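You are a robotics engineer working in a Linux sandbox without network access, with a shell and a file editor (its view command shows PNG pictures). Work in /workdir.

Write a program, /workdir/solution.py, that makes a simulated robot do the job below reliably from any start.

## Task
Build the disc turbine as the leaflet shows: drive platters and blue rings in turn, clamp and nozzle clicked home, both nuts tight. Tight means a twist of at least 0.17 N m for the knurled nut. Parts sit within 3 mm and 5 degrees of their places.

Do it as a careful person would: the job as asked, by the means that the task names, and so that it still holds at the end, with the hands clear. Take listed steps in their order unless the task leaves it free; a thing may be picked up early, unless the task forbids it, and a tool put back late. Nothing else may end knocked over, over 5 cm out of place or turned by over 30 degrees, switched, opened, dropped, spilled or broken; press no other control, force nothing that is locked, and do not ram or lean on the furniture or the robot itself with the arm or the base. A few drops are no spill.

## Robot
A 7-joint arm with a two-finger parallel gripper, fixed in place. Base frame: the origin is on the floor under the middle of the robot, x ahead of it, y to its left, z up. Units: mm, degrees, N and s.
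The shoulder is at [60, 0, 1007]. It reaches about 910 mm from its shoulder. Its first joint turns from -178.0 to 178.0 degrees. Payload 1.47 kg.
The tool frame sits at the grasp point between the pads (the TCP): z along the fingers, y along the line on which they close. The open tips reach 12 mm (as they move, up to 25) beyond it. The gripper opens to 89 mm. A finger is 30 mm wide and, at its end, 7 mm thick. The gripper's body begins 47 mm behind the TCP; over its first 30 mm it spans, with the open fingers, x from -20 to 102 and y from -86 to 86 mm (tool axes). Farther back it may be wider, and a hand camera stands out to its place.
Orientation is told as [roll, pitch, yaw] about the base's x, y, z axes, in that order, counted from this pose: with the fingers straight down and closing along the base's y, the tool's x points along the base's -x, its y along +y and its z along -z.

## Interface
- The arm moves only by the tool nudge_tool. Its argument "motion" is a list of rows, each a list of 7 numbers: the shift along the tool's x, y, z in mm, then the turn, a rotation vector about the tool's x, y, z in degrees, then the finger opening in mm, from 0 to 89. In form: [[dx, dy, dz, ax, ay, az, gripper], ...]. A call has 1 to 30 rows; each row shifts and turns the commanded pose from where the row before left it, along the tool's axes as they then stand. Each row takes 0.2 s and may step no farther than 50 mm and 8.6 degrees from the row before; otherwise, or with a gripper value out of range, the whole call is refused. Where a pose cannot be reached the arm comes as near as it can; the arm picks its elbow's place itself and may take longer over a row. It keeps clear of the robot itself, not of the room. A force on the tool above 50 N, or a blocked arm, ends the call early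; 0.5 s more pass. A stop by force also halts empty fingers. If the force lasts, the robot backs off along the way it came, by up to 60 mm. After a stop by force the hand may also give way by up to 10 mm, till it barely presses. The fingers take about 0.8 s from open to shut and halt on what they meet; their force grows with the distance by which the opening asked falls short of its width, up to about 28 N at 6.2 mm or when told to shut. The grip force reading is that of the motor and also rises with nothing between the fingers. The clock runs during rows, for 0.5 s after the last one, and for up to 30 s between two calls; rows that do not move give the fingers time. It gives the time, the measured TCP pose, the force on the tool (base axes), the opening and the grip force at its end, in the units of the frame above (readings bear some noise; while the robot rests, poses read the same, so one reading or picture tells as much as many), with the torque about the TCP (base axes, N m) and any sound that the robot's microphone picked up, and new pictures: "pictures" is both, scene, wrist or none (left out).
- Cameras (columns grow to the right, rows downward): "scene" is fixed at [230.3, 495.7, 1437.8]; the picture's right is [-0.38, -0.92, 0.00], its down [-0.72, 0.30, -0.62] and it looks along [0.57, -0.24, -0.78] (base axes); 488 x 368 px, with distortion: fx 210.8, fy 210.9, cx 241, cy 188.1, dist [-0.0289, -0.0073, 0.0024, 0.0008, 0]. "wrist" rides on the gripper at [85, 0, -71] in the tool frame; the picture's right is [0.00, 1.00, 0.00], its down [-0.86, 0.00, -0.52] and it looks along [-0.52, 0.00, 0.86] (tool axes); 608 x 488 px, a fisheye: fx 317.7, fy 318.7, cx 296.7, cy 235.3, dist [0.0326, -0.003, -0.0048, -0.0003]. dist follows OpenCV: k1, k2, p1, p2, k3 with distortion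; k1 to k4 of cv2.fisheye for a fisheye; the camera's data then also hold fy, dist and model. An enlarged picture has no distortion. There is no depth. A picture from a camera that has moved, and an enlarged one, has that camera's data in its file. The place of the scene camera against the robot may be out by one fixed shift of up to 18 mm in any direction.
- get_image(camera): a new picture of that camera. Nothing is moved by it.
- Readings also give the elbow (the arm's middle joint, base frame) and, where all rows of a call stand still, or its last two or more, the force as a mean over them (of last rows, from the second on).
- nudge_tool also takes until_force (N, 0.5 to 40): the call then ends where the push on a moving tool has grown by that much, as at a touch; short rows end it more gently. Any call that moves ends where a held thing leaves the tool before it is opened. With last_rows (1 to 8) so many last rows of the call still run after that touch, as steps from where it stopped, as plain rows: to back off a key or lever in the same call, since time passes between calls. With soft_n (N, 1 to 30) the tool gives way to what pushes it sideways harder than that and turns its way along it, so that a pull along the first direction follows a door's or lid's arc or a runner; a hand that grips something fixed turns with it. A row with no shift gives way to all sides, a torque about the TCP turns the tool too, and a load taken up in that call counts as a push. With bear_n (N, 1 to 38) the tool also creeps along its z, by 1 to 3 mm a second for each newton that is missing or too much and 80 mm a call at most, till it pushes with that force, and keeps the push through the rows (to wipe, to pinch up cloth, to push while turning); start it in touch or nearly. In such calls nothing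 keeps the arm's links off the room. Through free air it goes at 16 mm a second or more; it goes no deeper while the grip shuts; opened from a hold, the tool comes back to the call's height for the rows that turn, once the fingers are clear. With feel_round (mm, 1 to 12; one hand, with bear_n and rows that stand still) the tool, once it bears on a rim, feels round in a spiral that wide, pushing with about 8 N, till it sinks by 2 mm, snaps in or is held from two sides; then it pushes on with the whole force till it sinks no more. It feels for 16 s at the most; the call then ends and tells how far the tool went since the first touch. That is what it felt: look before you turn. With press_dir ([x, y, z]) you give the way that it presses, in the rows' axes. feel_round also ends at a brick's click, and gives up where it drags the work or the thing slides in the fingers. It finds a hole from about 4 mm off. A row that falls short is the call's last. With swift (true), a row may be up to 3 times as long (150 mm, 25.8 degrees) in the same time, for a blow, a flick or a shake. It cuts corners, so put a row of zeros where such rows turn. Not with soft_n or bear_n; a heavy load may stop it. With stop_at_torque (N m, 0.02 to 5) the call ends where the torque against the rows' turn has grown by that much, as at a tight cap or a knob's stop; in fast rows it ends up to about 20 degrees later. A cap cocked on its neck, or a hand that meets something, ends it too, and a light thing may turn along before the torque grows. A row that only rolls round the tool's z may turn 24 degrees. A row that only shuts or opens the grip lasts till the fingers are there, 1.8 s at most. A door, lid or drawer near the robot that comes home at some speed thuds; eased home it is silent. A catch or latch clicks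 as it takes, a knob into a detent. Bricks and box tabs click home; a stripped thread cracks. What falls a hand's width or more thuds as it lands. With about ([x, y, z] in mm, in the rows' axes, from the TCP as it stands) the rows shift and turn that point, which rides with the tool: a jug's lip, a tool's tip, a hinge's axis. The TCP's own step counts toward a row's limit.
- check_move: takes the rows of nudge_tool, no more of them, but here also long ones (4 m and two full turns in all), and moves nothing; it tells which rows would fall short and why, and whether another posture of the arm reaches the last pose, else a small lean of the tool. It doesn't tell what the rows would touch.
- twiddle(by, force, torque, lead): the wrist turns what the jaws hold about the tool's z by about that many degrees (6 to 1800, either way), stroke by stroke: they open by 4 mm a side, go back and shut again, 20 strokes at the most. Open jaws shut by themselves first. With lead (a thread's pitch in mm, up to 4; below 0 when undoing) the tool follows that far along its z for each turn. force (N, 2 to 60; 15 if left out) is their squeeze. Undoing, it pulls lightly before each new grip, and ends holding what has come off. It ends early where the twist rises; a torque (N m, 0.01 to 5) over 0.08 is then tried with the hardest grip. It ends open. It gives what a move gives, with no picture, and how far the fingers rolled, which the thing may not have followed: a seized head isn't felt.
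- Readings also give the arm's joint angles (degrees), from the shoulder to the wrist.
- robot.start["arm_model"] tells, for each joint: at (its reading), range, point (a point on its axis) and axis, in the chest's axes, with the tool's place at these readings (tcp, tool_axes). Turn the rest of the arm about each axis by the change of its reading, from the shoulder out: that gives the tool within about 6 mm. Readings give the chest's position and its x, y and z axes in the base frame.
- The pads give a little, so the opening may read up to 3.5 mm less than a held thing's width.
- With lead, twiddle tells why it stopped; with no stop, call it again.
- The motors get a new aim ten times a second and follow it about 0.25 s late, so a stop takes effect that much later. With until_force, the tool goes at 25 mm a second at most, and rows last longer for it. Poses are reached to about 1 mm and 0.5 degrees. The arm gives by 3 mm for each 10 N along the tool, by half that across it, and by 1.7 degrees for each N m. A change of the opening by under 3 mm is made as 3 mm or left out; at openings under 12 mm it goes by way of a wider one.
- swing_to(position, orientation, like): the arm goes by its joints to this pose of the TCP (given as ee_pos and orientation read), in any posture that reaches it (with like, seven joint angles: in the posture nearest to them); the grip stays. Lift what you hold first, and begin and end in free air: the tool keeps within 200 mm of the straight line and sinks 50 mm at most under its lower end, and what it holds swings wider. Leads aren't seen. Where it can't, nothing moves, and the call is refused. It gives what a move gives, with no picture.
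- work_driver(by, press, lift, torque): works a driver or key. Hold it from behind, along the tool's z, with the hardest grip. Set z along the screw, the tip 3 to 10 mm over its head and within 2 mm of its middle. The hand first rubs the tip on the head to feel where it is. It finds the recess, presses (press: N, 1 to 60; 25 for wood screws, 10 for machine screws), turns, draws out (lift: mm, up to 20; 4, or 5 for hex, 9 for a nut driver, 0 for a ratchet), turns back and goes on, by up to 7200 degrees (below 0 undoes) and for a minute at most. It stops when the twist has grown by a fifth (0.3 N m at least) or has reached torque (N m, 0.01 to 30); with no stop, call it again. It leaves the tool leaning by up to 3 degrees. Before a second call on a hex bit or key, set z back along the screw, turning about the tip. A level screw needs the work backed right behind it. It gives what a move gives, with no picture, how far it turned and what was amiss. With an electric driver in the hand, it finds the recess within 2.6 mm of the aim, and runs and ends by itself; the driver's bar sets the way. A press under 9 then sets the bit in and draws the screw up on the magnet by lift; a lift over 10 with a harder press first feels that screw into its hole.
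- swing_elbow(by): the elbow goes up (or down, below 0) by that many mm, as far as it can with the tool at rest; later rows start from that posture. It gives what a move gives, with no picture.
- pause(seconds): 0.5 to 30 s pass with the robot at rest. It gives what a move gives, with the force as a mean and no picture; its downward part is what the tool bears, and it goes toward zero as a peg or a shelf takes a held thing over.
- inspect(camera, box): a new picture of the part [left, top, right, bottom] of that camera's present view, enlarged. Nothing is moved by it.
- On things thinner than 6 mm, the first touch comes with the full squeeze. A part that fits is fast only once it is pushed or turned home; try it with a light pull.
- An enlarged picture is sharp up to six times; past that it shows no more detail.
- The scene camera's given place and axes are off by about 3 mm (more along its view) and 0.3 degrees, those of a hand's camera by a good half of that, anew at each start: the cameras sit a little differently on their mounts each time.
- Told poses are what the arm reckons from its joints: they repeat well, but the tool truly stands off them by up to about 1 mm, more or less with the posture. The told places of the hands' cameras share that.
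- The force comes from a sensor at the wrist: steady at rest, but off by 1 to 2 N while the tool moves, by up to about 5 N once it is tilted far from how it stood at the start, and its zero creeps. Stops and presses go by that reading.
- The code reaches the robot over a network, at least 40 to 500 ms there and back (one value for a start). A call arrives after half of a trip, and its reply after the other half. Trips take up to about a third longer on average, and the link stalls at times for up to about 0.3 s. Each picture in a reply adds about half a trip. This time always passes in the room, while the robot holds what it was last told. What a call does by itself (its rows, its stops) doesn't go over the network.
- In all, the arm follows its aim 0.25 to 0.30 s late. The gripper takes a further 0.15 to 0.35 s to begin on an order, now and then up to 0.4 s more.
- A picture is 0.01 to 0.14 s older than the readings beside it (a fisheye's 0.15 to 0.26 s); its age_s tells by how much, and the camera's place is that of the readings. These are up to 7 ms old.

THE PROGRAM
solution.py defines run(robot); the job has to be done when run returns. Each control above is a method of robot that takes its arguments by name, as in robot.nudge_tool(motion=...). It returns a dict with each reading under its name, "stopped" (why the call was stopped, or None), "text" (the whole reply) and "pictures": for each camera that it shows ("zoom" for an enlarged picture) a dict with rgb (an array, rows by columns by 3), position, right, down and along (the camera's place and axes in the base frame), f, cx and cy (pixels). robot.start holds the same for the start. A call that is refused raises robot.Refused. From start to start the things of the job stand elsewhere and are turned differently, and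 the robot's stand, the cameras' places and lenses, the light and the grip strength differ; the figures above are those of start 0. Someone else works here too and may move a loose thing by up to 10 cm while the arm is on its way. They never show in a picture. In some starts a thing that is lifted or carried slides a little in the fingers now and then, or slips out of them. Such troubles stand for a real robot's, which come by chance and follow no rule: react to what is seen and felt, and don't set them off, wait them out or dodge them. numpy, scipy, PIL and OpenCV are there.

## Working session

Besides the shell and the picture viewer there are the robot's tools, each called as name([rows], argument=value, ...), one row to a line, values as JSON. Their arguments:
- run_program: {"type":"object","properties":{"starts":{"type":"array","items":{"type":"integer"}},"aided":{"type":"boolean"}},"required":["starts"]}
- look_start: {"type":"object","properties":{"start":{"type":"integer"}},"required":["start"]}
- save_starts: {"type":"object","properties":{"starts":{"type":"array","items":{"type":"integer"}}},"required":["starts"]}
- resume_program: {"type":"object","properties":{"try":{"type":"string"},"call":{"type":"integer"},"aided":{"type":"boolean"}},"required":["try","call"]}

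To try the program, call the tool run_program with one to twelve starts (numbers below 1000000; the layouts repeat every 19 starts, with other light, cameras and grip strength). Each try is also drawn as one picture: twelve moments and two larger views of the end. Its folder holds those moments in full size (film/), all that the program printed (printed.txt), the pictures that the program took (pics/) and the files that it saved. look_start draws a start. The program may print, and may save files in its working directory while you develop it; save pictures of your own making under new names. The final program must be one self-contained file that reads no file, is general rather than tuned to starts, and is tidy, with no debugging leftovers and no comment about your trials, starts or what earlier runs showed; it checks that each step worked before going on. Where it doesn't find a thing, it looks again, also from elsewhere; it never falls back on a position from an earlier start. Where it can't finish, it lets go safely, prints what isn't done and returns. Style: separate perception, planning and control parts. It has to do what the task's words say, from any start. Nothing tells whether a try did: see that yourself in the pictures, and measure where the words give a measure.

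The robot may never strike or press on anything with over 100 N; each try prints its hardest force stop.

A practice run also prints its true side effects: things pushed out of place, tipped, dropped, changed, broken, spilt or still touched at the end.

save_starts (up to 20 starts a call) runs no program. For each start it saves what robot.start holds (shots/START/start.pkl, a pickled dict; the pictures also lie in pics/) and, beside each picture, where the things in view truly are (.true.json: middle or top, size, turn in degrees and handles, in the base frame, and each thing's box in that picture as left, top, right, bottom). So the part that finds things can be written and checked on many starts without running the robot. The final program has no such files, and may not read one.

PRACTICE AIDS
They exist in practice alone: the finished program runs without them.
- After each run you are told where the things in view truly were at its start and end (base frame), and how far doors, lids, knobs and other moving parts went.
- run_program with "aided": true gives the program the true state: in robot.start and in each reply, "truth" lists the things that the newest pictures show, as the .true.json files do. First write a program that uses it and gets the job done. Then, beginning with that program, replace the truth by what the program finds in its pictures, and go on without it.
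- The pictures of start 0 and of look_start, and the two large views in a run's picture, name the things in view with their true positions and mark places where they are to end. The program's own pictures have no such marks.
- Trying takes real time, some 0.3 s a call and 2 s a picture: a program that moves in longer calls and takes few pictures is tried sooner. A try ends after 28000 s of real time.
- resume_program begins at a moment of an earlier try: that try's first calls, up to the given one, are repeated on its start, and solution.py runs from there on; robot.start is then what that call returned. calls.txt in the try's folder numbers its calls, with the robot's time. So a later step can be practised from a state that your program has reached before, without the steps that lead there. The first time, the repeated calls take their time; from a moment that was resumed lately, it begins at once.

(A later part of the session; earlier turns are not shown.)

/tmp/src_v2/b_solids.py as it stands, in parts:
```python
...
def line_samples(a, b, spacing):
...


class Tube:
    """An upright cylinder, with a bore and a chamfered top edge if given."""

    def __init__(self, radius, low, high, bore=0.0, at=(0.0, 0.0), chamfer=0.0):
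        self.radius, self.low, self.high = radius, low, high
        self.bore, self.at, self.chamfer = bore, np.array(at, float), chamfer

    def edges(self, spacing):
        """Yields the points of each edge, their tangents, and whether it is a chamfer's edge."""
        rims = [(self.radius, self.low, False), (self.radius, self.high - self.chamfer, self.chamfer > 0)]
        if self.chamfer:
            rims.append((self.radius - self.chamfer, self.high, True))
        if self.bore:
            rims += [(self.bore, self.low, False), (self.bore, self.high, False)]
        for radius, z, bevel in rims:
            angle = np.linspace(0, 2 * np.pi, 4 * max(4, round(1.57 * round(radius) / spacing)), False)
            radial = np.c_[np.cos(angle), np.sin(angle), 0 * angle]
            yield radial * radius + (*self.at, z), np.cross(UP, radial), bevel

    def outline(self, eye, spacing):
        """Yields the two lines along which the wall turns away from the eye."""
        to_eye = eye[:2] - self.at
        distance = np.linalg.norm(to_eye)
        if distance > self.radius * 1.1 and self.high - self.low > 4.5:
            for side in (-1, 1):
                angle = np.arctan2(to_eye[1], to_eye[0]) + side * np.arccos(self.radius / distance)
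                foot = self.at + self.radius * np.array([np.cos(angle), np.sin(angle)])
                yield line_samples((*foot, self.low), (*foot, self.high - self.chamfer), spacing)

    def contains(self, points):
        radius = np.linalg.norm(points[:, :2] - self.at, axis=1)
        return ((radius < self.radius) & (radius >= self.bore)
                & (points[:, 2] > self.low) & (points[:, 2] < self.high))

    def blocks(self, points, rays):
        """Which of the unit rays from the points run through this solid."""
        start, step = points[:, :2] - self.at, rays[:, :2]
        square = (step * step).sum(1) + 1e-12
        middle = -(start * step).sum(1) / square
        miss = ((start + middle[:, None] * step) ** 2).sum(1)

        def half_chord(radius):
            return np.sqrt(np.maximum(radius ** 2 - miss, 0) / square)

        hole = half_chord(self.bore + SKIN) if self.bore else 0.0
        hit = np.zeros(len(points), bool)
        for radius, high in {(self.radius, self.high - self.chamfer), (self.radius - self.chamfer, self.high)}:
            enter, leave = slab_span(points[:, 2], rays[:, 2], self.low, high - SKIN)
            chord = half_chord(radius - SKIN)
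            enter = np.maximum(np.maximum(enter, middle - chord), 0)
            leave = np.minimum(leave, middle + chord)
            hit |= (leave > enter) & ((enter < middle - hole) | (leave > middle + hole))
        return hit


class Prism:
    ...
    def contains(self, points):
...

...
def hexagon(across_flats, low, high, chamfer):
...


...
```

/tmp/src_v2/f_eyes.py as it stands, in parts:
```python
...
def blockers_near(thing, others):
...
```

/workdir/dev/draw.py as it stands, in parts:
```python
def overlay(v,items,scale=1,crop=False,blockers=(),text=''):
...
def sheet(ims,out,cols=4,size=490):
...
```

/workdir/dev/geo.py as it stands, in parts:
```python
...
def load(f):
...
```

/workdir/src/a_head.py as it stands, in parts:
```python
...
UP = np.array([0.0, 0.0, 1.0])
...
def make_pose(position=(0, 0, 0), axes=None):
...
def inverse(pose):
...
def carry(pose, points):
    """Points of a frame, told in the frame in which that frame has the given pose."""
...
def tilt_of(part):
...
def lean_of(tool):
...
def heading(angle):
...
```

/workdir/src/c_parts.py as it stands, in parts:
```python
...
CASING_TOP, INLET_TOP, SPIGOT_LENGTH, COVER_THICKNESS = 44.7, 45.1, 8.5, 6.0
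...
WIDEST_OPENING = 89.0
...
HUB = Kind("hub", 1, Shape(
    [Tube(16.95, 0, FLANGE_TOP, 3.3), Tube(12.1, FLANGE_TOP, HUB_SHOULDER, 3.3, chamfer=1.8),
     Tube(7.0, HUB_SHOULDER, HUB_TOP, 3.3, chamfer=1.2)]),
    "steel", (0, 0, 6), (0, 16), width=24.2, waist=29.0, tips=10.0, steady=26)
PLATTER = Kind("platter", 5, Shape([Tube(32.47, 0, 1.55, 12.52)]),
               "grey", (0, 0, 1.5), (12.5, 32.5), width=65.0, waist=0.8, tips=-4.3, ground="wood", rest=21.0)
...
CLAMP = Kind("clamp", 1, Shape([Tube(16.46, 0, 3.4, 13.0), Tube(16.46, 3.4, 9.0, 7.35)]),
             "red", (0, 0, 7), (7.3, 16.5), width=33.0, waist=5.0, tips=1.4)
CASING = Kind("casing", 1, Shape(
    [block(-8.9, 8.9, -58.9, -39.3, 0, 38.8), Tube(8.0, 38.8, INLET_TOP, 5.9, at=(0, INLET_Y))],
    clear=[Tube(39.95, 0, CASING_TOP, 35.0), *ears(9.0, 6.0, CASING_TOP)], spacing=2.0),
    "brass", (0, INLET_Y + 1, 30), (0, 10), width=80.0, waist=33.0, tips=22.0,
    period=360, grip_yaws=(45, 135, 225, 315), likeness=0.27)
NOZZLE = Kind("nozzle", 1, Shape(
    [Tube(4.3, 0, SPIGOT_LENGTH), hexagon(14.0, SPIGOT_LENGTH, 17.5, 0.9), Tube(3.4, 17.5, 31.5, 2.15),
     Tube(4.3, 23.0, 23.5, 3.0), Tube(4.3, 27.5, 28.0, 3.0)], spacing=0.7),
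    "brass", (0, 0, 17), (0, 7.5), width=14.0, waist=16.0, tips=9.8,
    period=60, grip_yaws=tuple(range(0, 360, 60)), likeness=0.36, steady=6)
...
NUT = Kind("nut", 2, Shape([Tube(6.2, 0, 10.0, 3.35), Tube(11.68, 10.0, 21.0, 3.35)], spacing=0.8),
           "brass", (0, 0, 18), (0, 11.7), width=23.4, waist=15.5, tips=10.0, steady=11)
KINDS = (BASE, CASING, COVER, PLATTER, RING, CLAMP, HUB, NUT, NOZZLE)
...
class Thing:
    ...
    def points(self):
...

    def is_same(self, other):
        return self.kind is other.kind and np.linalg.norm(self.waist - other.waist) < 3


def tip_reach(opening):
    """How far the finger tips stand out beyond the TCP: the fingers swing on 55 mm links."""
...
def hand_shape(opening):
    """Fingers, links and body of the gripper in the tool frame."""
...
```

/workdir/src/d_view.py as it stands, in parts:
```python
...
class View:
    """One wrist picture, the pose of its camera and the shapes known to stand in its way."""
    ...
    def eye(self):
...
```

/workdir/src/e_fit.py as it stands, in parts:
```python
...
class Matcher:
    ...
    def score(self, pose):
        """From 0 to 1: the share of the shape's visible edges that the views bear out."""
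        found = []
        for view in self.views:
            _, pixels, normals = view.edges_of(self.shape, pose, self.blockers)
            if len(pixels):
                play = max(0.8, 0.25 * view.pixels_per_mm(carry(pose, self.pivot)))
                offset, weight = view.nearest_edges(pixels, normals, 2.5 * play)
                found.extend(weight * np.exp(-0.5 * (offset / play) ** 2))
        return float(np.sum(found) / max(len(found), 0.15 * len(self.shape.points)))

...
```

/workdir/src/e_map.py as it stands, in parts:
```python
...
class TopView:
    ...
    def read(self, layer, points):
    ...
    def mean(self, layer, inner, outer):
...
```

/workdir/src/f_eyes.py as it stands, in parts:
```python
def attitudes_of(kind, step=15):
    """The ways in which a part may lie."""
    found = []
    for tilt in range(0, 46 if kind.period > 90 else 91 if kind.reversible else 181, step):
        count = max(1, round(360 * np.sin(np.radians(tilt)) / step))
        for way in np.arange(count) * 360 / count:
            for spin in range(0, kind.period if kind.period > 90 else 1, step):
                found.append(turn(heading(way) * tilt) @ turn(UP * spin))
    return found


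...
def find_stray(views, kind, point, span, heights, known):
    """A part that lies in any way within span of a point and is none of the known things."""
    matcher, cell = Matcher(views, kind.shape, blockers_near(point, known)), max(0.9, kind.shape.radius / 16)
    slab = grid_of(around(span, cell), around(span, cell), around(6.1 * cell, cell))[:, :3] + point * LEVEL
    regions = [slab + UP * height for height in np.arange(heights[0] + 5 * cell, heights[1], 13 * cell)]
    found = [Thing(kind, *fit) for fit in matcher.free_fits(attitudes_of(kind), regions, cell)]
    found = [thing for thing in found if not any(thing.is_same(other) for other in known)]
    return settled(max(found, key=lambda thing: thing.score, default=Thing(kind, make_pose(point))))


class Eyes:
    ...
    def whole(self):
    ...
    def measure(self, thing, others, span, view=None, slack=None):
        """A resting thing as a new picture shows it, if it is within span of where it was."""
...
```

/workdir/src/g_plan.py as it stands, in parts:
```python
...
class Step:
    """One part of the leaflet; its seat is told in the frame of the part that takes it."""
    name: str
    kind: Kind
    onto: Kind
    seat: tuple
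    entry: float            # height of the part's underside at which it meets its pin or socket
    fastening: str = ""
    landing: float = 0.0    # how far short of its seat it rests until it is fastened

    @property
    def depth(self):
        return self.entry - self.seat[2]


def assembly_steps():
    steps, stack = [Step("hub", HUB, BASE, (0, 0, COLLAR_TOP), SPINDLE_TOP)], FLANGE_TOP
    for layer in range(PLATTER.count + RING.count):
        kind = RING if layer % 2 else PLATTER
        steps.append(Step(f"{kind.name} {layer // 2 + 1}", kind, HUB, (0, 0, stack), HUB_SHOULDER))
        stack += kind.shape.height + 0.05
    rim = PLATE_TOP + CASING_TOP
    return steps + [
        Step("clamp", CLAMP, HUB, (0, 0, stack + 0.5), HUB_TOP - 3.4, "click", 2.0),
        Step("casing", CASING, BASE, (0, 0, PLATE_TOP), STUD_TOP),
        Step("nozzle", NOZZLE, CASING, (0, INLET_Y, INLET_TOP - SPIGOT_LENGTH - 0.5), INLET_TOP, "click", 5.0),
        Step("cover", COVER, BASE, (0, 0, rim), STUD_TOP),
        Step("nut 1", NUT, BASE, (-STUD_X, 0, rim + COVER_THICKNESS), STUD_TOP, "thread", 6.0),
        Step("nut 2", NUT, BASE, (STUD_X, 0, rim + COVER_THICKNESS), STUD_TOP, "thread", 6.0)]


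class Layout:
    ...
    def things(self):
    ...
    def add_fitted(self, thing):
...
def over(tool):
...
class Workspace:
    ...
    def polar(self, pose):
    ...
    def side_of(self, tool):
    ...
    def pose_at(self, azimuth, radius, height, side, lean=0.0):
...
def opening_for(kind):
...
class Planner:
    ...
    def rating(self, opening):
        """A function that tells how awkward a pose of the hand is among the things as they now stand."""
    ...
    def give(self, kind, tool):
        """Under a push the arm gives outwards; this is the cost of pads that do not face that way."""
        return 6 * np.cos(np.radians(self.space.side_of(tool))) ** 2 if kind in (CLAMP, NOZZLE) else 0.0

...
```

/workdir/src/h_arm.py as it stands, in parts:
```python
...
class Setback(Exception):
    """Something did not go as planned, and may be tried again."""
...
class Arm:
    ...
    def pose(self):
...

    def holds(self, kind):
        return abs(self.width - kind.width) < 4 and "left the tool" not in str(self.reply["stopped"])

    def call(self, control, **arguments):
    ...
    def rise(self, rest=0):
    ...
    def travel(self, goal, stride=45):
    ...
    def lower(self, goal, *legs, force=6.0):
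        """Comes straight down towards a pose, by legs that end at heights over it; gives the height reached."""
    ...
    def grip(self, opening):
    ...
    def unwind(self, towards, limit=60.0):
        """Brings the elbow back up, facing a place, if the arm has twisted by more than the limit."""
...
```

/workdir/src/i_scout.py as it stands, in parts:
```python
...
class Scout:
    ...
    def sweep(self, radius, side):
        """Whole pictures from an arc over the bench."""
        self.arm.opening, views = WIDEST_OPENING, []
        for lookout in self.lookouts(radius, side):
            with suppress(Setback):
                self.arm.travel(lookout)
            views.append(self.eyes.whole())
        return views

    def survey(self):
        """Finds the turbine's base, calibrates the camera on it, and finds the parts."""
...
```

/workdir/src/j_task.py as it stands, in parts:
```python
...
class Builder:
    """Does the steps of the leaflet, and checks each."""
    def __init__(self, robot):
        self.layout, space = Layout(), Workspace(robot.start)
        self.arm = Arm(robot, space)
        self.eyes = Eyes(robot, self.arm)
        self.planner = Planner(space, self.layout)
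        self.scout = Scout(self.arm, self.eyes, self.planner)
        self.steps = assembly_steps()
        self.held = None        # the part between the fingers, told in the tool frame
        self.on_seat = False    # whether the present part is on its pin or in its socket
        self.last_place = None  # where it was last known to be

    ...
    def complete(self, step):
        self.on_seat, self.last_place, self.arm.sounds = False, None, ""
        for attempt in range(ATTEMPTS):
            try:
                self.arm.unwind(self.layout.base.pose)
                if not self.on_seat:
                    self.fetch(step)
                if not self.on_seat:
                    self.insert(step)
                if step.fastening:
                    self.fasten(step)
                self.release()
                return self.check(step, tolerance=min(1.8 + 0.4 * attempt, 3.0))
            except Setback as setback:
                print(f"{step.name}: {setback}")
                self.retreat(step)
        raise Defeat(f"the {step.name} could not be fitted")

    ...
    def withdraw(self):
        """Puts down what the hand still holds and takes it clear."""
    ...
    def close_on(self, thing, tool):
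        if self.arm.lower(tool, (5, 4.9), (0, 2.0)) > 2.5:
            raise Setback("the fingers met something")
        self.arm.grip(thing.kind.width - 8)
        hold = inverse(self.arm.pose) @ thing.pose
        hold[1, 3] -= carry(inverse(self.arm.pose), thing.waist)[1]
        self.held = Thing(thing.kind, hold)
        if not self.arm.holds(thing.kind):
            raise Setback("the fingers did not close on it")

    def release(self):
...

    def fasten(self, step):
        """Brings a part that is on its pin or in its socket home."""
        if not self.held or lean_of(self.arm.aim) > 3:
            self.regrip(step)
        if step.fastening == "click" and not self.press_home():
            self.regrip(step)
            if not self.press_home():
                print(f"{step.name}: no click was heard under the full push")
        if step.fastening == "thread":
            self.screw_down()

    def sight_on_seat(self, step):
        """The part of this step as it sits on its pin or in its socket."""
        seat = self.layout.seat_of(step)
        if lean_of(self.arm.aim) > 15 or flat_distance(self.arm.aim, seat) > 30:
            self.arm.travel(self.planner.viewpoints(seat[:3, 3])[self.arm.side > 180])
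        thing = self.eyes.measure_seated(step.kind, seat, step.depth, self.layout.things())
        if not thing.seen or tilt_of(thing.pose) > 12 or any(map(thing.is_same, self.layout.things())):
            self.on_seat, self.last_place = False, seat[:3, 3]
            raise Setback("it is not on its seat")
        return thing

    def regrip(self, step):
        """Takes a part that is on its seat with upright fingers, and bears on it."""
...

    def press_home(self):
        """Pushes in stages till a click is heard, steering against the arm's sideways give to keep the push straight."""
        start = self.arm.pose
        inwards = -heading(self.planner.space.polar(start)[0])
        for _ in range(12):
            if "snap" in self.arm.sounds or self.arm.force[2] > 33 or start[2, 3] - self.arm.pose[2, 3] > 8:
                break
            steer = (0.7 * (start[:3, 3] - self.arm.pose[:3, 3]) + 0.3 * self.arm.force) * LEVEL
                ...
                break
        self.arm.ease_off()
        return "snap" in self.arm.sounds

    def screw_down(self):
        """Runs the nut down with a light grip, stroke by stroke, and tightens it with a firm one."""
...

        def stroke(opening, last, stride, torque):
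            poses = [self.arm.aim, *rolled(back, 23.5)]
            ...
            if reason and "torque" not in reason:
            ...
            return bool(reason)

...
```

View /tmp/a.png

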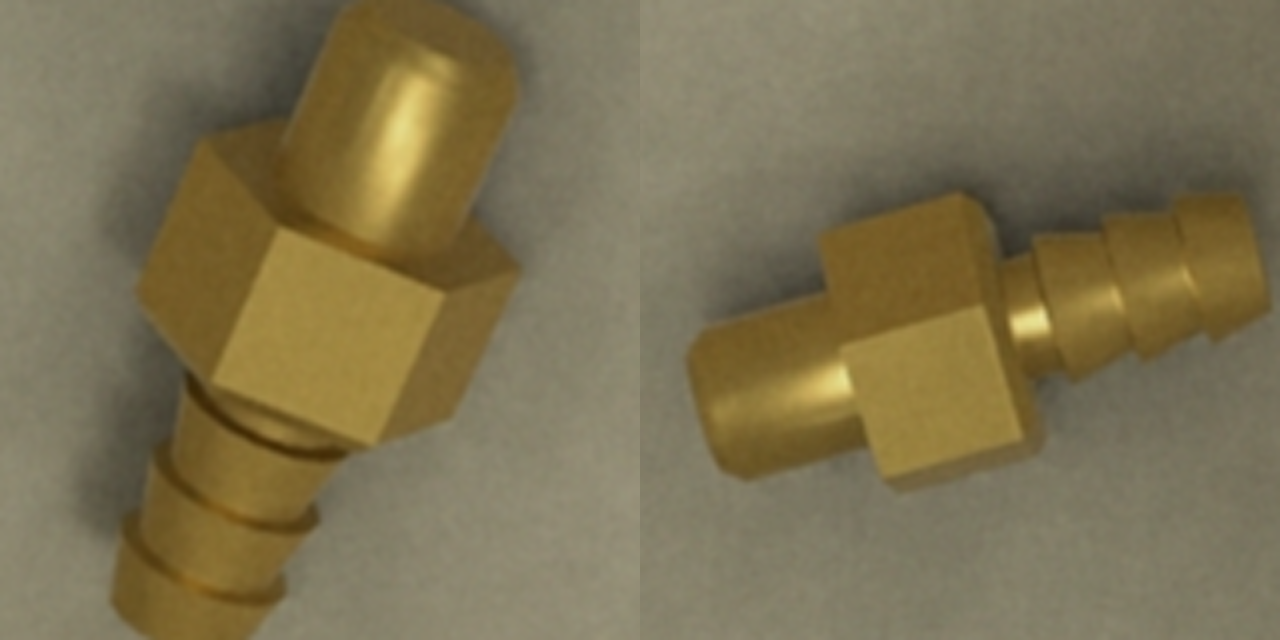

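```bash
cd /workdir && sed -n '/== nozzle/,/== cover/p' runs/014_start40/printed.txt | grep -o 'w=[0-9.]* g=[0-9.]*' | tr '\n' ' '; echo; python3 - <<'E'
p='/workdir/src/b_solids.py'; s=open(p).read()
i=s.index('class Tube'); j=s.index('    def contains')
s=s[:i]+'''class Tube:
    """An upright cylinder, with a bore and a chamfered top edge if given; rise is the chamfer's height."""

    def __init__(self, radius, low, high, bore=0.0, at=(0.0, 0.0), chamfer=0.0, rise=None):
        self.radius, self.low, self.high, self.bore, self.at = radius, low, high, bore, np.array(at, float)
        self.shoulder, self.top_radius = high - (rise or chamfer), radius - chamfer

    def edges(self, spacing):
        """Yields the points of each edge, their tangents, and whether it is a chamfer's edge."""
        rims = [(self.radius, self.low, False), (self.radius, self.shoulder, self.shoulder < self.high)]
        if self.shoulder < self.high:
            rims.append((self.top_radius, self.high, True))
        if self.bore:
            rims += [(self.bore, self.low, False), (self.bore, self.high, False)]
        for radius, z, bevel in rims:
            angle = np.linspace(0, 2 * np.pi, 4 * max(4, round(1.57 * round(radius) / spacing)), False)
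            radial = np.c_[np.cos(angle), np.sin(angle), 0 * angle]
            yield radial * radius + (*self.at, z), np.cross(UP, radial), bevel

    def outline(self, eye, spacing):
        """Yields the lines along which the wall turns away from the eye."""
        to_eye = eye[:2] - self.at
        distance = np.linalg.norm(to_eye)
        profile = [(self.radius, self.low), (self.radius, self.shoulder), (self.top_radius, self.high)]
        for side in (-1, 1) if distance > self.radius * 1.1 else ():
            angle = np.arctan2(to_eye[1], to_eye[0]) + side * np.arccos(self.radius / distance)
            corners = [radius * heading(np.degrees(angle)) + (*self.at, z) for radius, z in profile]
            yield from (line_samples(a, b, spacing) for a, b in zip(corners, corners[1:]) if b[2] - a[2] > 3.5)

'''+s[j:]
s=s.replace("{(self.radius, self.high - self.chamfer), (self.radius - self.chamfer, self.high)}","{(self.radius, self.shoulder), (self.top_radius, self.high)}")
open(p,'w').write(s)
p='/workdir/src/c_parts.py'; s=open(p).read()
s=s.replace('''    [Tube(4.3, 0, SPIGOT_LENGTH), hexagon(14.0, SPIGOT_LENGTH, 17.5, 0.9), Tube(3.4, 17.5, 31.5, 2.15),
     Tube(4.3, 23.0, 23.5, 3.0), Tube(4.3, 27.5, 28.0, 3.0)], spacing=0.7),''','''    [Tube(4.5, 0, SPIGOT_LENGTH), hexagon(14.0, SPIGOT_LENGTH, 17.5, 0.9), Tube(3.3, 17.5, 19.6),
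     *(Tube(4.2, z, z + 4, 2.15, chamfer=0.85, rise=3.65) for z in (19.5, 23.5, 27.5))], spacing=0.7),''')
s=s.replace('''    def is_same(self''','''    def overlaps(self, other):
        inside = other.kind.shape.contains(carry(inverse(other.pose) @ self.pose, self.kind.shape.skin))
        return inside.mean() > 0.2 or self.is_same(other)

    def is_same(self''')
open(p,'w').write(s)
p='/workdir/src/f_eyes.py'; s=open(p).read()
s=s.replace("range(0, kind.period if kind.period > 90 else 1, step)","range(0, kind.period or 1, 2 * step if kind is NOZZLE else step)")
s=s.replace("if not any(thing.is_same(other) for other in known)]","if thing.points[:, 2].min() > heights[0] - 3 and not any(map(thing.overlaps, known))]")
open(p,'w').write(s)
E
cat > dev/tstray.py <<'E'
exec(open('/workdir/dev/lib.py').read())
K={k.name:k for k in KINDS}; ims=[]
for a in sys.argv[1:]:
    d,_,ns=a.partition(':'); S=pickle.load(open(f'/workdir/runs/{d}/strays.pkl','rb'))
    for n in (map(int,ns.split(',')) if ns else range(len(S))):
        s=S[n]; t0=time.time(); k=K[s['kind']]
        V=[View(cv2.imdecode(rgb,1),f,c,None,cam,[(hand_shape(89),tool)]) for rgb,f,c,cam,tool in s['views']]
        known=[Thing(K[a],b,c) for a,b,c in s['known']]
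        r=find_stray(V,k,s['point'],s['span'],s['heights'],known)
        tr={(*t['centre'],t.get('tilt')) for t in s['truth'] if t['name'].endswith(k.name) and np.hypot(*(np.array(t['centre'][:2])-s['point'][:2]))<s['span']*1.5 and not any(q.kind is k and np.linalg.norm(carry(q.pose,(0,0,k.shape.height/2))-t['centre'])<2.5 for q in known)}
        print(d,n,k.name,s['point'].round(),f'{r.score:.2f}',carry(r.pose,(0,0,k.shape.height/2)).round(1),round(tilt_of(r.pose)),'truth',tr,f'{time.time()-t0:.0f}s',flush=True)
        ims+=[overlay(v,[(k.shape,r.pose)],2,bool(os.environ.get('CROP')),blockers_near(s['point'],known),f'{n} {k.name} {r.score:.2f}') for v in V]
sheet(ims,'/tmp/a.png',min(len(ims),int(os.environ.get('C',4))),int(os.environ.get('S',380)))
E
CROP=1 python3 dev/tstray.py 014_start51:0,2,3 014_start42:1
```

```text
w=26.0 g=0.0 w=26.0 g=0.2 w=26.0 g=0.1 w=26.0 g=0.0 w=14.0 g=19.6 w=14.0 g=20.0 w=14.0 g=19.5 w=14.0 g=19.1 w=14.0 g=20.0 w=14.0 g=19.5 w=14.0 g=19.6 w=14.0 g=19.5 w=14.0 g=19.7 w=14.0 g=20.1 w=14.0 g=19.5 w=26.0 g=0.0 w=26.0 g=0.1 
014_start51 0 nozzle [500. 218. 790.] 0.26 [511.6 254.  779.2] 71 truth set() 42s
014_start51 2 nozzle [456. 148. 744.] 0.54 [458.9 151.5 747.7] 91 truth {(458.0, 153.0, 747.0, 90)} 23s
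014_start51 3 nozzle [504. 206. 744.] 0.28 [517.4 209.9 762. ] 156 truth set() 21s
014_start42 1 nut [462. 180. 758.] 0.64 [462.5 179.4 750.4] 0 truth {(463.0, 179.0, 750.0, 0)} 10s
```

View /tmp/a.png

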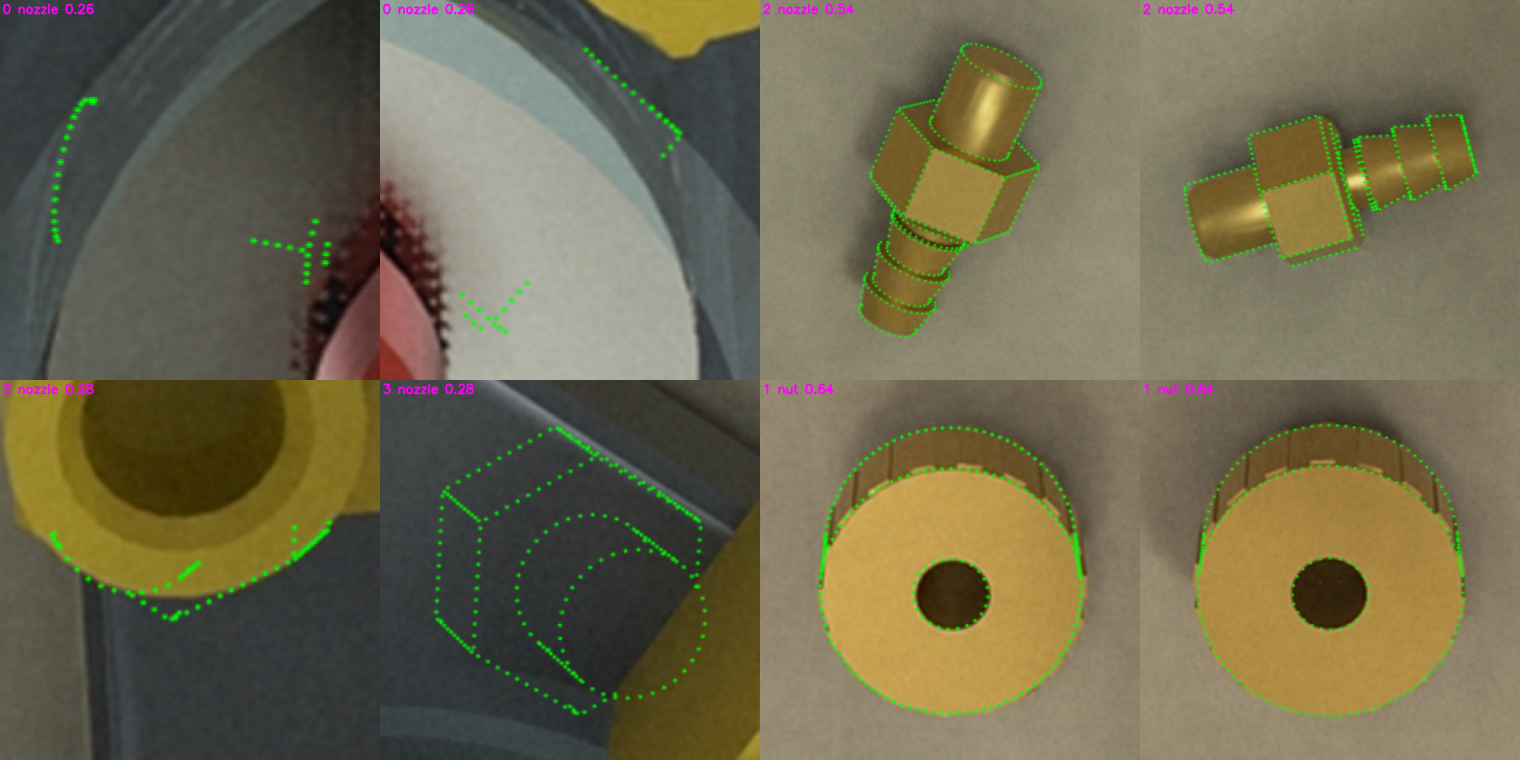

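```bash
cd /workdir && python3 - <<'E'
def sub(f,*pairs):
    p='/workdir/src/'+f; s=open(p).read()
    for a,b in pairs:
        assert a in s,(f,a); s=s.replace(a,b)
    open(p,'w').write(s)
open('/workdir/dev/sub.py','w').write('''def sub(f,*pairs):
    p='/workdir/src/'+f; s=open(p).read()
    for a,*m,b in pairs:
        assert a in s,(f,a)
        if m: i=s.index(a); s=s[:i]+b+s[s.index(m[0],i):]
        else: s=s.replace(a,b)
    open(p,'w').write(s)
''')
exec(open('/workdir/dev/sub.py').read())
sub('e_fit.py',("0.15 * len(self.shape.points))","0.15 * len(self.shape.points) * len(self.views))"))
sub('h_arm.py',('''    def holds(''','''    @property
    def clicked(self):
        """Whether a catch was heard to take, and not to let go again."""
        return self.sounds.rfind("snap") > self.sounds.rfind("pop")

    def holds('''))
sub('g_plan.py',('HUB_TOP - 3.4, "click"','HUB_TOP - 3.4, "press"'),('INLET_TOP, "click"','INLET_TOP, "plug"'),
 ("if kind in (CLAMP, NOZZLE) else","if kind is NOZZLE else"),
 ('''    def stroke(''','''    def pressing(self, point, opening, side):
        """The upright pose of the hand in which its finger tips rest on a point."""
        cost, place = self.rating(opening), self.space.polar(make_pose(point))
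        tools = [self.space.pose_at(*place, point[2] + tip_reach(opening), other) for other in range(30, 331, 15)]
        return min(tools, key=lambda tool: cost(tool) + abs(self.space.side_of(tool) - side) / 100)

    def stroke('''))
sub('i_scout.py',('''        self.arm.opening, views = WIDEST_OPENING, []
        for tool in self.planner.viewpoints''','''        self.arm.opening, views = WIDEST_OPENING, []
        self.arm.unwind(make_pose(point))
        for tool in self.planner.viewpoints'''))
sub('j_task.py',("self.arm.grip(thing.kind.width - 8)","self.arm.grip(PLATTER.width - 9 if thing.kind is PLATTER else 0)  # shut fingers would reach under a platter"),
 ("    def fasten(","    def sight_on_seat",'''    def fasten(self, step):
        """Brings a part that is on its pin or in its socket home."""
        if step.fastening == "thread":
            if not self.held or lean_of(self.arm.aim) > 3:
                self.regrip(step)
            return self.screw_down()
        if step.fastening == "plug" and not self.arm.clicked:  # it has to be held, for it does not stand by itself
            if not self.held:
                self.regrip(step)
            self.push_home()
        self.release()
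        for _ in range(3):
            if not self.arm.clicked:
                self.press_on_top(step)
        if not self.arm.clicked:
            print(f"{step.name}: no click was heard under the full push")

'''),
 ("    def press_home(self):",'''    def press_on_top(self, step):
        """Presses a part home with the finger tips."""
        thing = self.sight_on_seat(step)
        self.arm.opening = 16.0 if step.kind is CLAMP else 0.0
        tool = self.planner.pressing(carry(thing.pose, UP * step.kind.shape.height), self.arm.opening, self.arm.side)
        self.arm.travel(over(tool))
        if self.arm.lower(tool, (4, 4.9), (-4, 1.0), force=4.0) > 4:
            raise Setback("the fingers met something")
        self.push_home()
        self.arm.rise()
        self.arm.grip(opening_for(step.kind))

    def push_home(self):'''),
 ('if "snap" in self.arm.sounds or','if self.arm.clicked or'),('''        return "snap" in self.arm.sounds
''',''),
 ('''        self.held = None
        self.arm.rise(rest=2)''','''            self.held = None
            self.arm.rise(rest=2)'''),
 ('''                self.release()
            self.arm.rise()''','''                self.release()
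            self.arm.rise(rest=2)'''))
E
cat > dev/e8.py <<'E'


def run(robot):
    import os
    s = int(os.getcwd().split('start')[-1]); rng = np.random.default_rng(s)
    b = Builder(robot); a = b.arm
    names = [['hub', 'platter 1', 'ring 1', 'platter 2', 'ring 2', 'clamp'], ['casing', 'nozzle', 'cover', 'nut 1', 'nut 2']][s % 2]
    b.scout.survey()
    state = {'n': None}
    follow = a.follow
    def dropping(poses, openings=None, **o):
        if state['n'] is not None and b.held and len(poses) > 3:
            state['n'] -= 1
            if state['n'] < 0:
                state['n'] = None
                k = int(rng.integers(3, min(len(poses), 12 if o else 25)))
                follow(poses[:k + 2], ([a.opening] * (k - 1) + [opening_for(b.held.kind)] * 3)[:len(poses)], **o)
                a.call(robot.pause, seconds=2); b.eyes.whole()
                print(f'drop: at {a.pose[:3,3].round()}')
                return 'dropped for the test'
        return follow(poses, openings, **o)
    a.follow = dropping
    screw = b.screw_down
    def torque_test():
        global TIGHT_TWIST
        for TIGHT_TWIST in (0.28, 0.4, 0.6):
            print('torque:', TIGHT_TWIST); screw(); b.eyes.measure(b.layout.base, b.layout.things()[1:], 3)
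    for st in [q for q in b.steps if q.name in names]:
        state['n'] = int(rng.choice([0, 1, 1, 2]))
        b.screw_down = torque_test if st.name == 'nut 2' and s % 4 == 1 else (lambda: None)
        if st.kind is NUT: b.check = lambda step, tolerance: b.layout.add_fitted(b.sight_on_seat(step))
        try: b.complete(st)
        except Defeat as e:
            print('defeat:', e)
            if st.kind in (HUB, CASING): break
            b.withdraw()
E
sed -i 's/^        for arc in ARCS:\n            top/XX/' src/i_scout.py; printf '\nARCS = ARCS[:2]\nATTEMPTS = 7\n' >> dev/e8.py; dev/mk.sh dev dev/e8.py
```

```text
1977 solution.py
```

run_program(starts=[43,44,45,46,47,48], aided=true)

```text
start 43: the program ran to its end; ended at 1874 s after 571 calls; force stops 0; side effects: none; picture: runs/015_start43/film.png
truly, at the start (base frame, mm): turbine base middle [467.0, 249.0, 779.0], turned -45.0 degrees; rotor hub middle [413.0, 137.0, 759.0], turned 133.0 degrees; drive platter middle [216.0, 338.0, 762.0], turned -47.0 degrees; spacer ring middle [499.0, 49.0, 760.0], turned -45.0 degrees; drive platter middle [310.0, 300.0, 762.0], turned -47.0 degrees; spacer ring middle [540.0, 90.0, 760.0], turned -45.0 degrees; drive platter middle [279.0, 397.0, 762.0], turned -47.0 degrees; spacer ring middle [581.0, 131.0, 760.0], turned -45.0 degrees; drive platter middle [373.0, 358.0, 762.0], turned -47.0 degrees; spacer ring middle [622.0, 172.0, 760.0], turned -45.0 degrees; drive platter middle [342.0, 455.0, 762.0], turned -47.0 degrees; turbine casing middle [607.0, 27.0, 762.0], turned 47.0 degrees; turbine cover middle [802.0, 177.0, 751.0], turned 77.0 degrees; platter clamp middle [555.0, -75.0, 745.0], turned -45.0 degrees;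 air nozzle middle [564.0, 368.0, 756.0], turned 81.0 degrees; knurled nut middle [407.0, 565.0, 750.0], turned -46.0 degrees
truly, at the end (base frame, mm): turbine base middle [467.0, 249.0, 779.0], turned -45.0 degrees; rotor hub middle [413.0, 137.0, 759.0], turned 133.0 degrees; spacer ring middle [499.0, 49.0, 760.0], turned -45.0 degrees; drive platter middle [310.0, 300.0, 762.0], turned -47.0 degrees; spacer ring middle [540.0, 90.0, 760.0], turned -45.0 degrees; spacer ring middle [581.0, 131.0, 760.0], turned -45.0 degrees; drive platter middle [373.0, 358.0, 762.0], turned -47.0 degrees; spacer ring middle [622.0, 172.0, 760.0], turned -45.0 degrees; turbine casing middle [490.0, 231.0, 780.0], turned 123.0 degrees; turbine cover middle [802.0, 177.0, 751.0], turned 77.0 degrees; platter clamp middle [555.0, -75.0, 745.0], turned -45.0 degrees; thumb nut middle [855.0, -279.0, 747.0], turned -45.0 degrees; cell spacer middle [850.0, -119.0, 753.0], turned 45.0 degrees; charge board middle [808.0, -77.0, 745.0], turned 45.0 degrees; pack cover middle [762.0, -30.0, 744.0], turned 45.0 degrees; cell pack base middle [981.0, -221.0, 794.0], turned -45.0 degrees
T=[0.23, 0.01, -0.05] w=88.7 g=0.1 J=[-18, 68, -16, 26, 0, 93, 55] out of reach, approached as far as the arm can: row 14 (row 14: the arm is stretched; short by 16.0 mm and 6.0 degrees)
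casing: out of reach, approached as far as the arm can
#571 r2 nudge_tool {'motion': 5} t=1874.3 p=[670.7, -313.7, 880.3] o=[13.8, 8.7, 101.1] F=[-0.1, -1.4, 0.3] T=[0.21, -0.03, -0.04] w=88.7 g=0.0 J=[-18, 68, -16, 26, 0, 93, 55] mean force: [0.11, -1.48, 0.28]
defeat: the casing could not be fitted
                                                                                                                                                                                                                                                                                                                                                                                                                                                                                                                                                                                                                                                                                                                                                                                                                                                                                                                                                                                                                                                                                                                                                                                                                                                                                                                                                                                                                                                                                                                                                                                                                                                                                                                                                                                                                                                                                                                                                                                                                                                                       real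 2583 calls 572

start 44: the program ran to its end; ended at 754 s after 300 calls; force stops 0; side effects: none; picture: runs/015_start44/film.png
truly, at the start (base frame, mm): turbine base middle [408.0, 395.0, 779.0], turned -50.0 degrees; rotor hub middle [358.0, 297.0, 759.0], turned 142.0 degrees; drive platter middle [132.0, 477.0, 762.0], turned -45.0 degrees; spacer ring middle [361.0, 121.0, 760.0], turned -47.0 degrees; drive platter middle [227.0, 442.0, 762.0], turned -45.0 degrees; spacer ring middle [403.0, 161.0, 760.0], turned -47.0 degrees; drive platter middle [193.0, 537.0, 762.0], turned -45.0 degrees; spacer ring middle [445.0, 201.0, 760.0], turned -47.0 degrees; drive platter middle [288.0, 502.0, 762.0], turned -45.0 degrees; spacer ring middle [487.0, 241.0, 760.0], turned -47.0 degrees; drive platter middle [254.0, 598.0, 762.0], turned -45.0 degrees; turbine casing middle [500.0, 109.0, 762.0], turned -138.0 degrees; turbine cover middle [659.0, 244.0, 751.0], turned -19.0 degrees; platter clamp middle [484.0, 460.0, 745.0], turned 19.0 degrees; air nozzle middle [431.0, 544.0, 756.0], turned 8.0 degrees; knurled nut middle [419.0, 692.0, 750.0], turned -76.0 degrees
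truly, at the end (base frame, mm): turbine base middle [408.0, 395.0, 779.0], turned -50.0 degrees; rotor hub middle [408.0, 395.0, 778.0], turned 129.0 degrees; drive platter middle [408.0, 395.0, 770.0], turned -23.0 degrees; drive platter middle [408.0, 396.0, 764.0], turned -61.0 degrees; spacer ring middle [408.0, 395.0, 772.0], turned -174.0 degrees; drive platter middle [193.0, 537.0, 762.0], turned -45.0 degrees; spacer ring middle [445.0, 201.0, 760.0], turned -47.0 degrees; drive platter middle [288.0, 502.0, 762.0], turned -45.0 degrees; spacer ring middle [487.0, 241.0, 760.0], turned -47.0 degrees; drive platter middle [254.0, 598.0, 762.0], turned -45.0 degrees; turbine casing middle [500.0, 109.0, 762.0], turned -138.0 degrees; turbine cover middle [659.0, 244.0, 751.0], turned -19.0 degrees; platter clamp middle [408.0, 395.0, 793.0], turned 38.0 degrees; air nozzle middle [431.0, 544.0, 756.0], turned 8.0 degrees; knurled nut middle [419.0, 692.0, 750.0], turned -76.0 degrees; knurled nut middle [403.0, 239.0, 750.0], turned 146.0 degrees
0.1] o=[-0.4, -0.3, 93.4] F=[-0.3, -0.7, -0.1] T=[0.09, -0.06, 0.03] w=16.4 g=0.2 J=[90, 22, -45, 112, 18, 54, 122] 
#299 r1 nudge_tool {'motion': 1} t=753.6 p=[407.6, 395.3, 880.6] o=[-0.4, -0.3, 93.4] F=[-0.3, -0.6, 0.2] T=[0.09, -0.06, 0.03] w=45.6 g=0.0 J=[90, 21, -45, 111, 18, 54, 122] mean force: [-0.32, -0.62, 0.14]
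#300 r2 inspect
     fit clamp score 0.91 at [407.89 394.55 787.59] yaw 129.9 tilt 0.2 change [ 0.13 -0.41 -6.35 -0.09  0.23 -0.  ]
   error [ 0.12 -0.42  0.65] 0.2
                                                                                                                                                                                                                                                                                                                                                                                                                                                                                                                                                                                                                                                                                                                                                                                                                                                                                                                                                                                                                                                                                                                                                                                                                                                                                                                                                                                                                                                                                                                                                                                                                                                                                                                                                                                                                                                                                                                                                                                                                                                                       real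 997 calls 301

start 45: the program ran to its end; ended at 1468 s after 441 calls; force stops 0; side effects: none; picture: runs/015_start45/film.png
truly, at the start (base frame, mm): turbine base middle [465.0, 347.0, 779.0], turned -26.0 degrees; rotor hub middle [350.0, 591.0, 759.0], turned 170.0 degrees; drive platter middle [164.0, 392.0, 762.0], turned -41.0 degrees; spacer ring middle [428.0, 119.0, 760.0], turned -45.0 degrees; drive platter middle [261.0, 364.0, 762.0], turned -41.0 degrees; spacer ring middle [469.0, 161.0, 760.0], turned -45.0 degrees; drive platter middle [220.0, 457.0, 762.0], turned -41.0 degrees; spacer ring middle [510.0, 202.0, 760.0], turned -45.0 degrees; drive platter middle [318.0, 428.0, 762.0], turned -41.0 degrees; spacer ring middle [551.0, 243.0, 760.0], turned -45.0 degrees; drive platter middle [277.0, 521.0, 762.0], turned -41.0 degrees; turbine casing middle [513.0, 25.0, 762.0], turned -52.0 degrees; turbine cover middle [631.0, 141.0, 751.0], turned 136.0 degrees; platter clamp middle [386.0, 204.0, 745.0], turned -165.0 degrees; air nozzle middle [586.0, 81.0, 756.0], turned 122.0 degrees; knurled nut middle [273.0, 260.0, 750.0], turned 53.0 degrees
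truly, at the end (base frame, mm): turbine base middle [465.0, 347.0, 779.0], turned -26.0 degrees; rotor hub middle [350.0, 591.0, 759.0], turned 170.0 degrees; drive platter middle [164.0, 392.0, 762.0], turned -41.0 degrees; spacer ring middle [428.0, 120.0, 760.0], turned -45.0 degrees; drive platter middle [261.0, 364.0, 762.0], turned -41.0 degrees; spacer ring middle [469.0, 161.0, 760.0], turned -45.0 degrees; drive platter middle [220.0, 457.0, 762.0], turned -41.0 degrees; spacer ring middle [510.0, 202.0, 760.0], turned -45.0 degrees; drive platter middle [318.0, 428.0, 762.0], turned -41.0 degrees; spacer ring middle [551.0, 243.0, 760.0], turned -45.0 degrees; drive platter middle [277.0, 521.0, 762.0], turned -41.0 degrees; turbine casing middle [460.0, 338.0, 777.0], turned -26.0 degrees; turbine cover middle [464.0, 347.0, 811.0], turned 154.0 degrees; platter clamp middle [386.0, 204.0, 745.0], turned -165.0 degrees; air nozzle middle [476.0, 262.0, 747.0], turned 32.0 degrees; knurled nut middle [488.0, 322.0, 817.0], turned 82.0 degrees
tool got
   lower [ 0.2 -0.3 14.8]
nut 2: the fingers met something
#440 r2 nudge_tool {'motion': 6} t=1466.1 p=[471.7, 325.3, 879.7] o=[0.1, -31.1, -7.4] F=[-0.2, 0.0, 0.5] T=[-0.03, 0.03, -0.03] w=35.2 g=0.1 J=[50, 8, -7, 129, -48, 31, -89] mean force: [-0.1, -0.07, 0.63]
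defeat: the nut 2 could not be fitted
#441 r1 nudge_tool {'motion': 5} t=1467.7 p=[471.7, 324.9, 940.3] o=[0.1, -31.1, -7.4] F=[-0.1, 0.0, 0.6] T=[-0.03, 0.05, -0.03] w=35.2 g=0.1 J=[50, 2, -5, 127, -41, 39, -98] 
                                                                                                                                                                                                                                                                                                                                                                                                                                                                                                                                                                                                                                                                                                                                                                                                                                                                                                                                                                                                                                                                                                                                                                                                                                                                                                                                                                                                                                                                                                                                                                                                                                                                                                                                                                                                                                                                                                                                                                                                                                                                       real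 2142 calls 442

start 46: the program ran to its end; ended at 820 s after 339 calls; force stops 0; side effects: none; picture: runs/015_start46/film.png
truly, at the start (base frame, mm): turbine base middle [531.0, -138.0, 779.0], turned -83.0 degrees; rotor hub middle [276.0, -117.0, 759.0], turned -56.0 degrees; drive platter middle [366.0, 110.0, 762.0], turned -85.0 degrees; spacer ring middle [360.0, -272.0, 760.0], turned -90.0 degrees; drive platter middle [417.0, 22.0, 762.0], turned -85.0 degrees; spacer ring middle [418.0, -272.0, 760.0], turned -90.0 degrees; drive platter middle [451.0, 118.0, 762.0], turned -85.0 degrees; spacer ring middle [476.0, -273.0, 760.0], turned -90.0 degrees; drive platter middle [502.0, 30.0, 762.0], turned -85.0 degrees; spacer ring middle [534.0, -273.0, 760.0], turned -90.0 degrees; drive platter middle [537.0, 126.0, 762.0], turned -85.0 degrees; turbine casing middle [425.0, -379.0, 762.0], turned 172.0 degrees; turbine cover middle [589.0, -405.0, 751.0], turned -31.0 degrees; platter clamp middle [323.0, -209.0, 745.0], turned 71.0 degrees; air nozzle middle [385.0, -76.0, 756.0], turned 38.0 degrees; knurled nut middle [341.0, -110.0, 750.0], turned -133.0 degrees
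truly, at the end (base frame, mm): turbine base middle [531.0, -138.0, 779.0], turned -83.0 degrees; rotor hub middle [531.0, -139.0, 778.0], turned -40.0 degrees; drive platter middle [531.0, -138.0, 764.0], turned 172.0 degrees; spacer ring middle [530.0, -139.0, 767.0], turned -36.0 degrees; drive platter middle [455.0, -16.0, 748.0], turned -83.0 degrees; spacer ring middle [448.0, -291.0, 751.0], turned -144.0 degrees; drive platter middle [453.0, 126.0, 762.0], turned -86.0 degrees; spacer ring middle [477.0, -273.0, 760.0], turned -86.0 degrees; drive platter middle [502.0, 37.0, 762.0], turned -86.0 degrees; spacer ring middle [534.0, -274.0, 760.0], turned -90.0 degrees; drive platter middle [539.0, 132.0, 762.0], turned -86.0 degrees; turbine casing middle [425.0, -379.0, 762.0], turned 172.0 degrees; turbine cover middle [589.0, -405.0, 751.0], turned -31.0 degrees; platter clamp middle [531.0, -139.0, 793.0], turned 85.0 degrees; air nozzle middle [385.0, -76.0, 756.0], turned 38.0 degrees; knurled nut middle [341.0, -110.0, 750.0], turned -133.0 degrees
] o=[-0.4, -0.4, 43.5] F=[-0.4, -0.4, 0.3] T=[0.04, -0.05, -0.01] w=16.1 g=0.1 J=[17, 11, -34, 120, 9, 50, 114] 
#338 r1 nudge_tool {'motion': 1} t=819.5 p=[530.5, -138.5, 880.7] o=[-0.4, -0.4, 43.5] F=[-0.4, -0.4, 0.1] T=[0.04, -0.06, -0.01] w=44.9 g=0.1 J=[17, 11, -34, 120, 9, 50, 114] mean force: [-0.42, -0.38, 0.15]
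#339 r2 inspect
     fit clamp score 0.91 at [ 530.8  -138.57  788.26] yaw 96.8 tilt 0.1 change [-0.41 -0.58 -6.33  0.11 -0.07  0.  ]
   error [-0.41 -0.57  0.67] 0.1
                                                                                                                                                                                                                                                                                                                                                                                                                                                                                                                                                                                                                                                                                                                                                                                                                                                                                                                                                                                                                                                                                                                                                                                                                                                                                                                                                                                                                                                                                                                                                                                                                                                                                                                                                                                                                                                                                                                                                                                                                                                                       real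 1147 calls 340

start 47: the program ran to its end; ended at 109 s after 62 calls; force stops 0; side effects: none; picture: runs/015_start47/film.png
truly, at the start (base frame, mm): turbine base middle [346.0, 337.0, 779.0], turned 148.0 degrees; rotor hub middle [406.0, 522.0, 759.0], turned 43.0 degrees; drive platter middle [105.0, 445.0, 762.0], turned -47.0 degrees; spacer ring middle [392.0, 153.0, 760.0], turned -45.0 degrees; drive platter middle [199.0, 407.0, 762.0], turned -47.0 degrees; spacer ring middle [433.0, 194.0, 760.0], turned -45.0 degrees; drive platter middle [168.0, 504.0, 762.0], turned -47.0 degrees; spacer ring middle [474.0, 234.0, 760.0], turned -45.0 degrees; drive platter middle [262.0, 466.0, 762.0], turned -47.0 degrees; spacer ring middle [515.0, 275.0, 760.0], turned -45.0 degrees; drive platter middle [231.0, 562.0, 762.0], turned -47.0 degrees; turbine casing middle [509.0, 81.0, 762.0], turned 77.0 degrees; turbine cover middle [703.0, 286.0, 751.0], turned 111.0 degrees; platter clamp middle [316.0, 178.0, 745.0], turned 117.0 degrees; air nozzle middle [437.0, 443.0, 756.0], turned 44.0 degrees; knurled nut middle [513.0, 375.0, 750.0], turned 65.0 degrees
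truly, at the end (base frame, mm): turbine base middle [346.0, 337.0, 779.0], turned 148.0 degrees; rotor hub middle [406.0, 522.0, 759.0], turned 43.0 degrees; drive platter middle [105.0, 445.0, 762.0], turned -47.0 degrees; spacer ring middle [392.0, 153.0, 760.0], turned -45.0 degrees; drive platter middle [199.0, 407.0, 762.0], turned -47.0 degrees; spacer ring middle [433.0, 194.0, 760.0], turned -45.0 degrees; drive platter middle [168.0, 504.0, 762.0], turned -47.0 degrees; spacer ring middle [474.0, 234.0, 760.0], turned -45.0 degrees; drive platter middle [262.0, 466.0, 762.0], turned -47.0 degrees; spacer ring middle [515.0, 275.0, 760.0], turned -45.0 degrees; drive platter middle [231.0, 562.0, 762.0], turned -47.0 degrees; turbine casing middle [509.0, 81.0, 762.0], turned 77.0 degrees; turbine cover middle [703.0, 286.0, 751.0], turned 111.0 degrees; platter clamp middle [316.0, 178.0, 745.0], turned 117.0 degrees; air nozzle middle [437.0, 443.0, 756.0], turned 44.0 degrees; knurled nut middle [513.0, 375.0, 750.0], turned 65.0 degrees
.1, -73.5] F=[-0.3, 0.2, 0.0] T=[-0.03, -0.03, 0.0] w=88.9 g=0.0 J=[46, 35, -6, 83, 4, 62, -67] mean force: [-0.21, 0.1, 0.07]
Traceback (most recent call last):
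  File "solution.py", line 1972, in run
    try: _run(_Proxy(robot))
         ~~~~^^^^^^^^^^^^^^^
  File "solution.py", line 1870, in run
    b.scout.survey()
    ~~~~~~~~~~~~~~^^
  File "solution.py", line 1478, in survey
    raise Defeat("the turbine's base was not found")
<run_path>.Defeat: the turbine's base was not found

                                                                                                                                                                                                                                                                                                                                                                                                                                                                                                                                                                                                                                                                                                                                                                                                                                                                                                                                                                                                                                                                                                                                                                                                                                                                                                                                                                                                                                                                                                                                                                                                                                                                                                                                                                                                                                                                                                                                                                                                                                                                       real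 150 calls 63

start 48: the program ran to its end; ended at 669 s after 282 calls; force stops 0; side effects: none; picture: runs/015_start48/film.png
truly, at the start (base frame, mm): turbine base middle [429.0, 245.0, 779.0], turned -53.0 degrees; rotor hub middle [621.0, 330.0, 759.0], turned 143.0 degrees; drive platter middle [167.0, 347.0, 762.0], turned -41.0 degrees; spacer ring middle [463.0, 84.0, 760.0], turned -45.0 degrees; drive platter middle [264.0, 320.0, 762.0], turned -41.0 degrees; spacer ring middle [504.0, 125.0, 760.0], turned -45.0 degrees; drive platter middle [223.0, 412.0, 762.0], turned -41.0 degrees; spacer ring middle [545.0, 166.0, 760.0], turned -45.0 degrees; drive platter middle [321.0, 385.0, 762.0], turned -41.0 degrees; spacer ring middle [586.0, 207.0, 760.0], turned -45.0 degrees; drive platter middle [279.0, 477.0, 762.0], turned -41.0 degrees; turbine casing middle [574.0, -5.0, 762.0], turned -142.0 degrees; turbine cover middle [684.0, 144.0, 751.0], turned 25.0 degrees; platter clamp middle [289.0, 209.0, 745.0], turned 27.0 degrees; air nozzle middle [399.0, 114.0, 756.0], turned -90.0 degrees; knurled nut middle [384.0, 588.0, 750.0], turned -36.0 degrees
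truly, at the end (base frame, mm): turbine base middle [427.0, 243.0, 779.0], turned -55.0 degrees; rotor hub middle [427.0, 243.0, 778.0], turned 132.0 degrees; drive platter middle [427.0, 243.0, 764.0], turned -155.0 degrees; drive platter middle [427.0, 242.0, 770.0], turned -130.0 degrees; spacer ring middle [427.0, 243.0, 772.0], turned -167.0 degrees; drive platter middle [222.0, 413.0, 762.0], turned -41.0 degrees; spacer ring middle [545.0, 166.0, 760.0], turned -45.0 degrees; drive platter middle [320.0, 385.0, 762.0], turned -41.0 degrees; spacer ring middle [586.0, 207.0, 760.0], turned -45.0 degrees; drive platter middle [279.0, 477.0, 762.0], turned -41.0 degrees; turbine casing middle [574.0, -5.0, 762.0], turned -142.0 degrees; turbine cover middle [684.0, 144.0, 751.0], turned 25.0 degrees; platter clamp middle [427.0, 243.0, 793.0], turned 6.0 degrees; air nozzle middle [399.0, 114.0, 756.0], turned -90.0 degrees; knurled nut middle [384.0, 588.0, 750.0], turned -36.0 degrees; knurled nut middle [489.0, 411.0, 750.0], turned 65.0 degrees
242.1, 880.4] o=[-0.4, -0.2, 93.6] F=[-0.6, 0.2, -0.6] T=[-0.01, -0.07, 0.0] w=16.5 g=0.2 J=[29, 1, 4, 132, 0, 47, 120] 
#281 r1 nudge_tool {'motion': 1} t=668.8 p=[426.5, 242.2, 880.7] o=[-0.4, -0.2, 93.6] F=[-0.5, 0.4, -0.5] T=[-0.04, -0.06, 0.0] w=45.6 g=0.0 J=[29, 1, 4, 132, 0, 47, 120] mean force: [-0.54, 0.38, -0.61]
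#282 r2 inspect
     fit clamp score 0.92 at [426.47 242.58 787.63] yaw 125.2 tilt 0.2 change [-0.15 -0.41 -6.32 -0.05  0.23  0.  ]
   error [-0.16 -0.41  0.68] 0.2
                                                                                                                                                                                                                                                                                                                                                                                                                                                                                                                                                                                                                                                                                                                                                                                                                                                                                                                                                                                                                                                                                                                                                                                                                                                                                                                                                                                                                                                                                                                                                                                                                                                                                                                                                                                                                                                                                                                                                                                                                                                                       real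 953 calls 283
```

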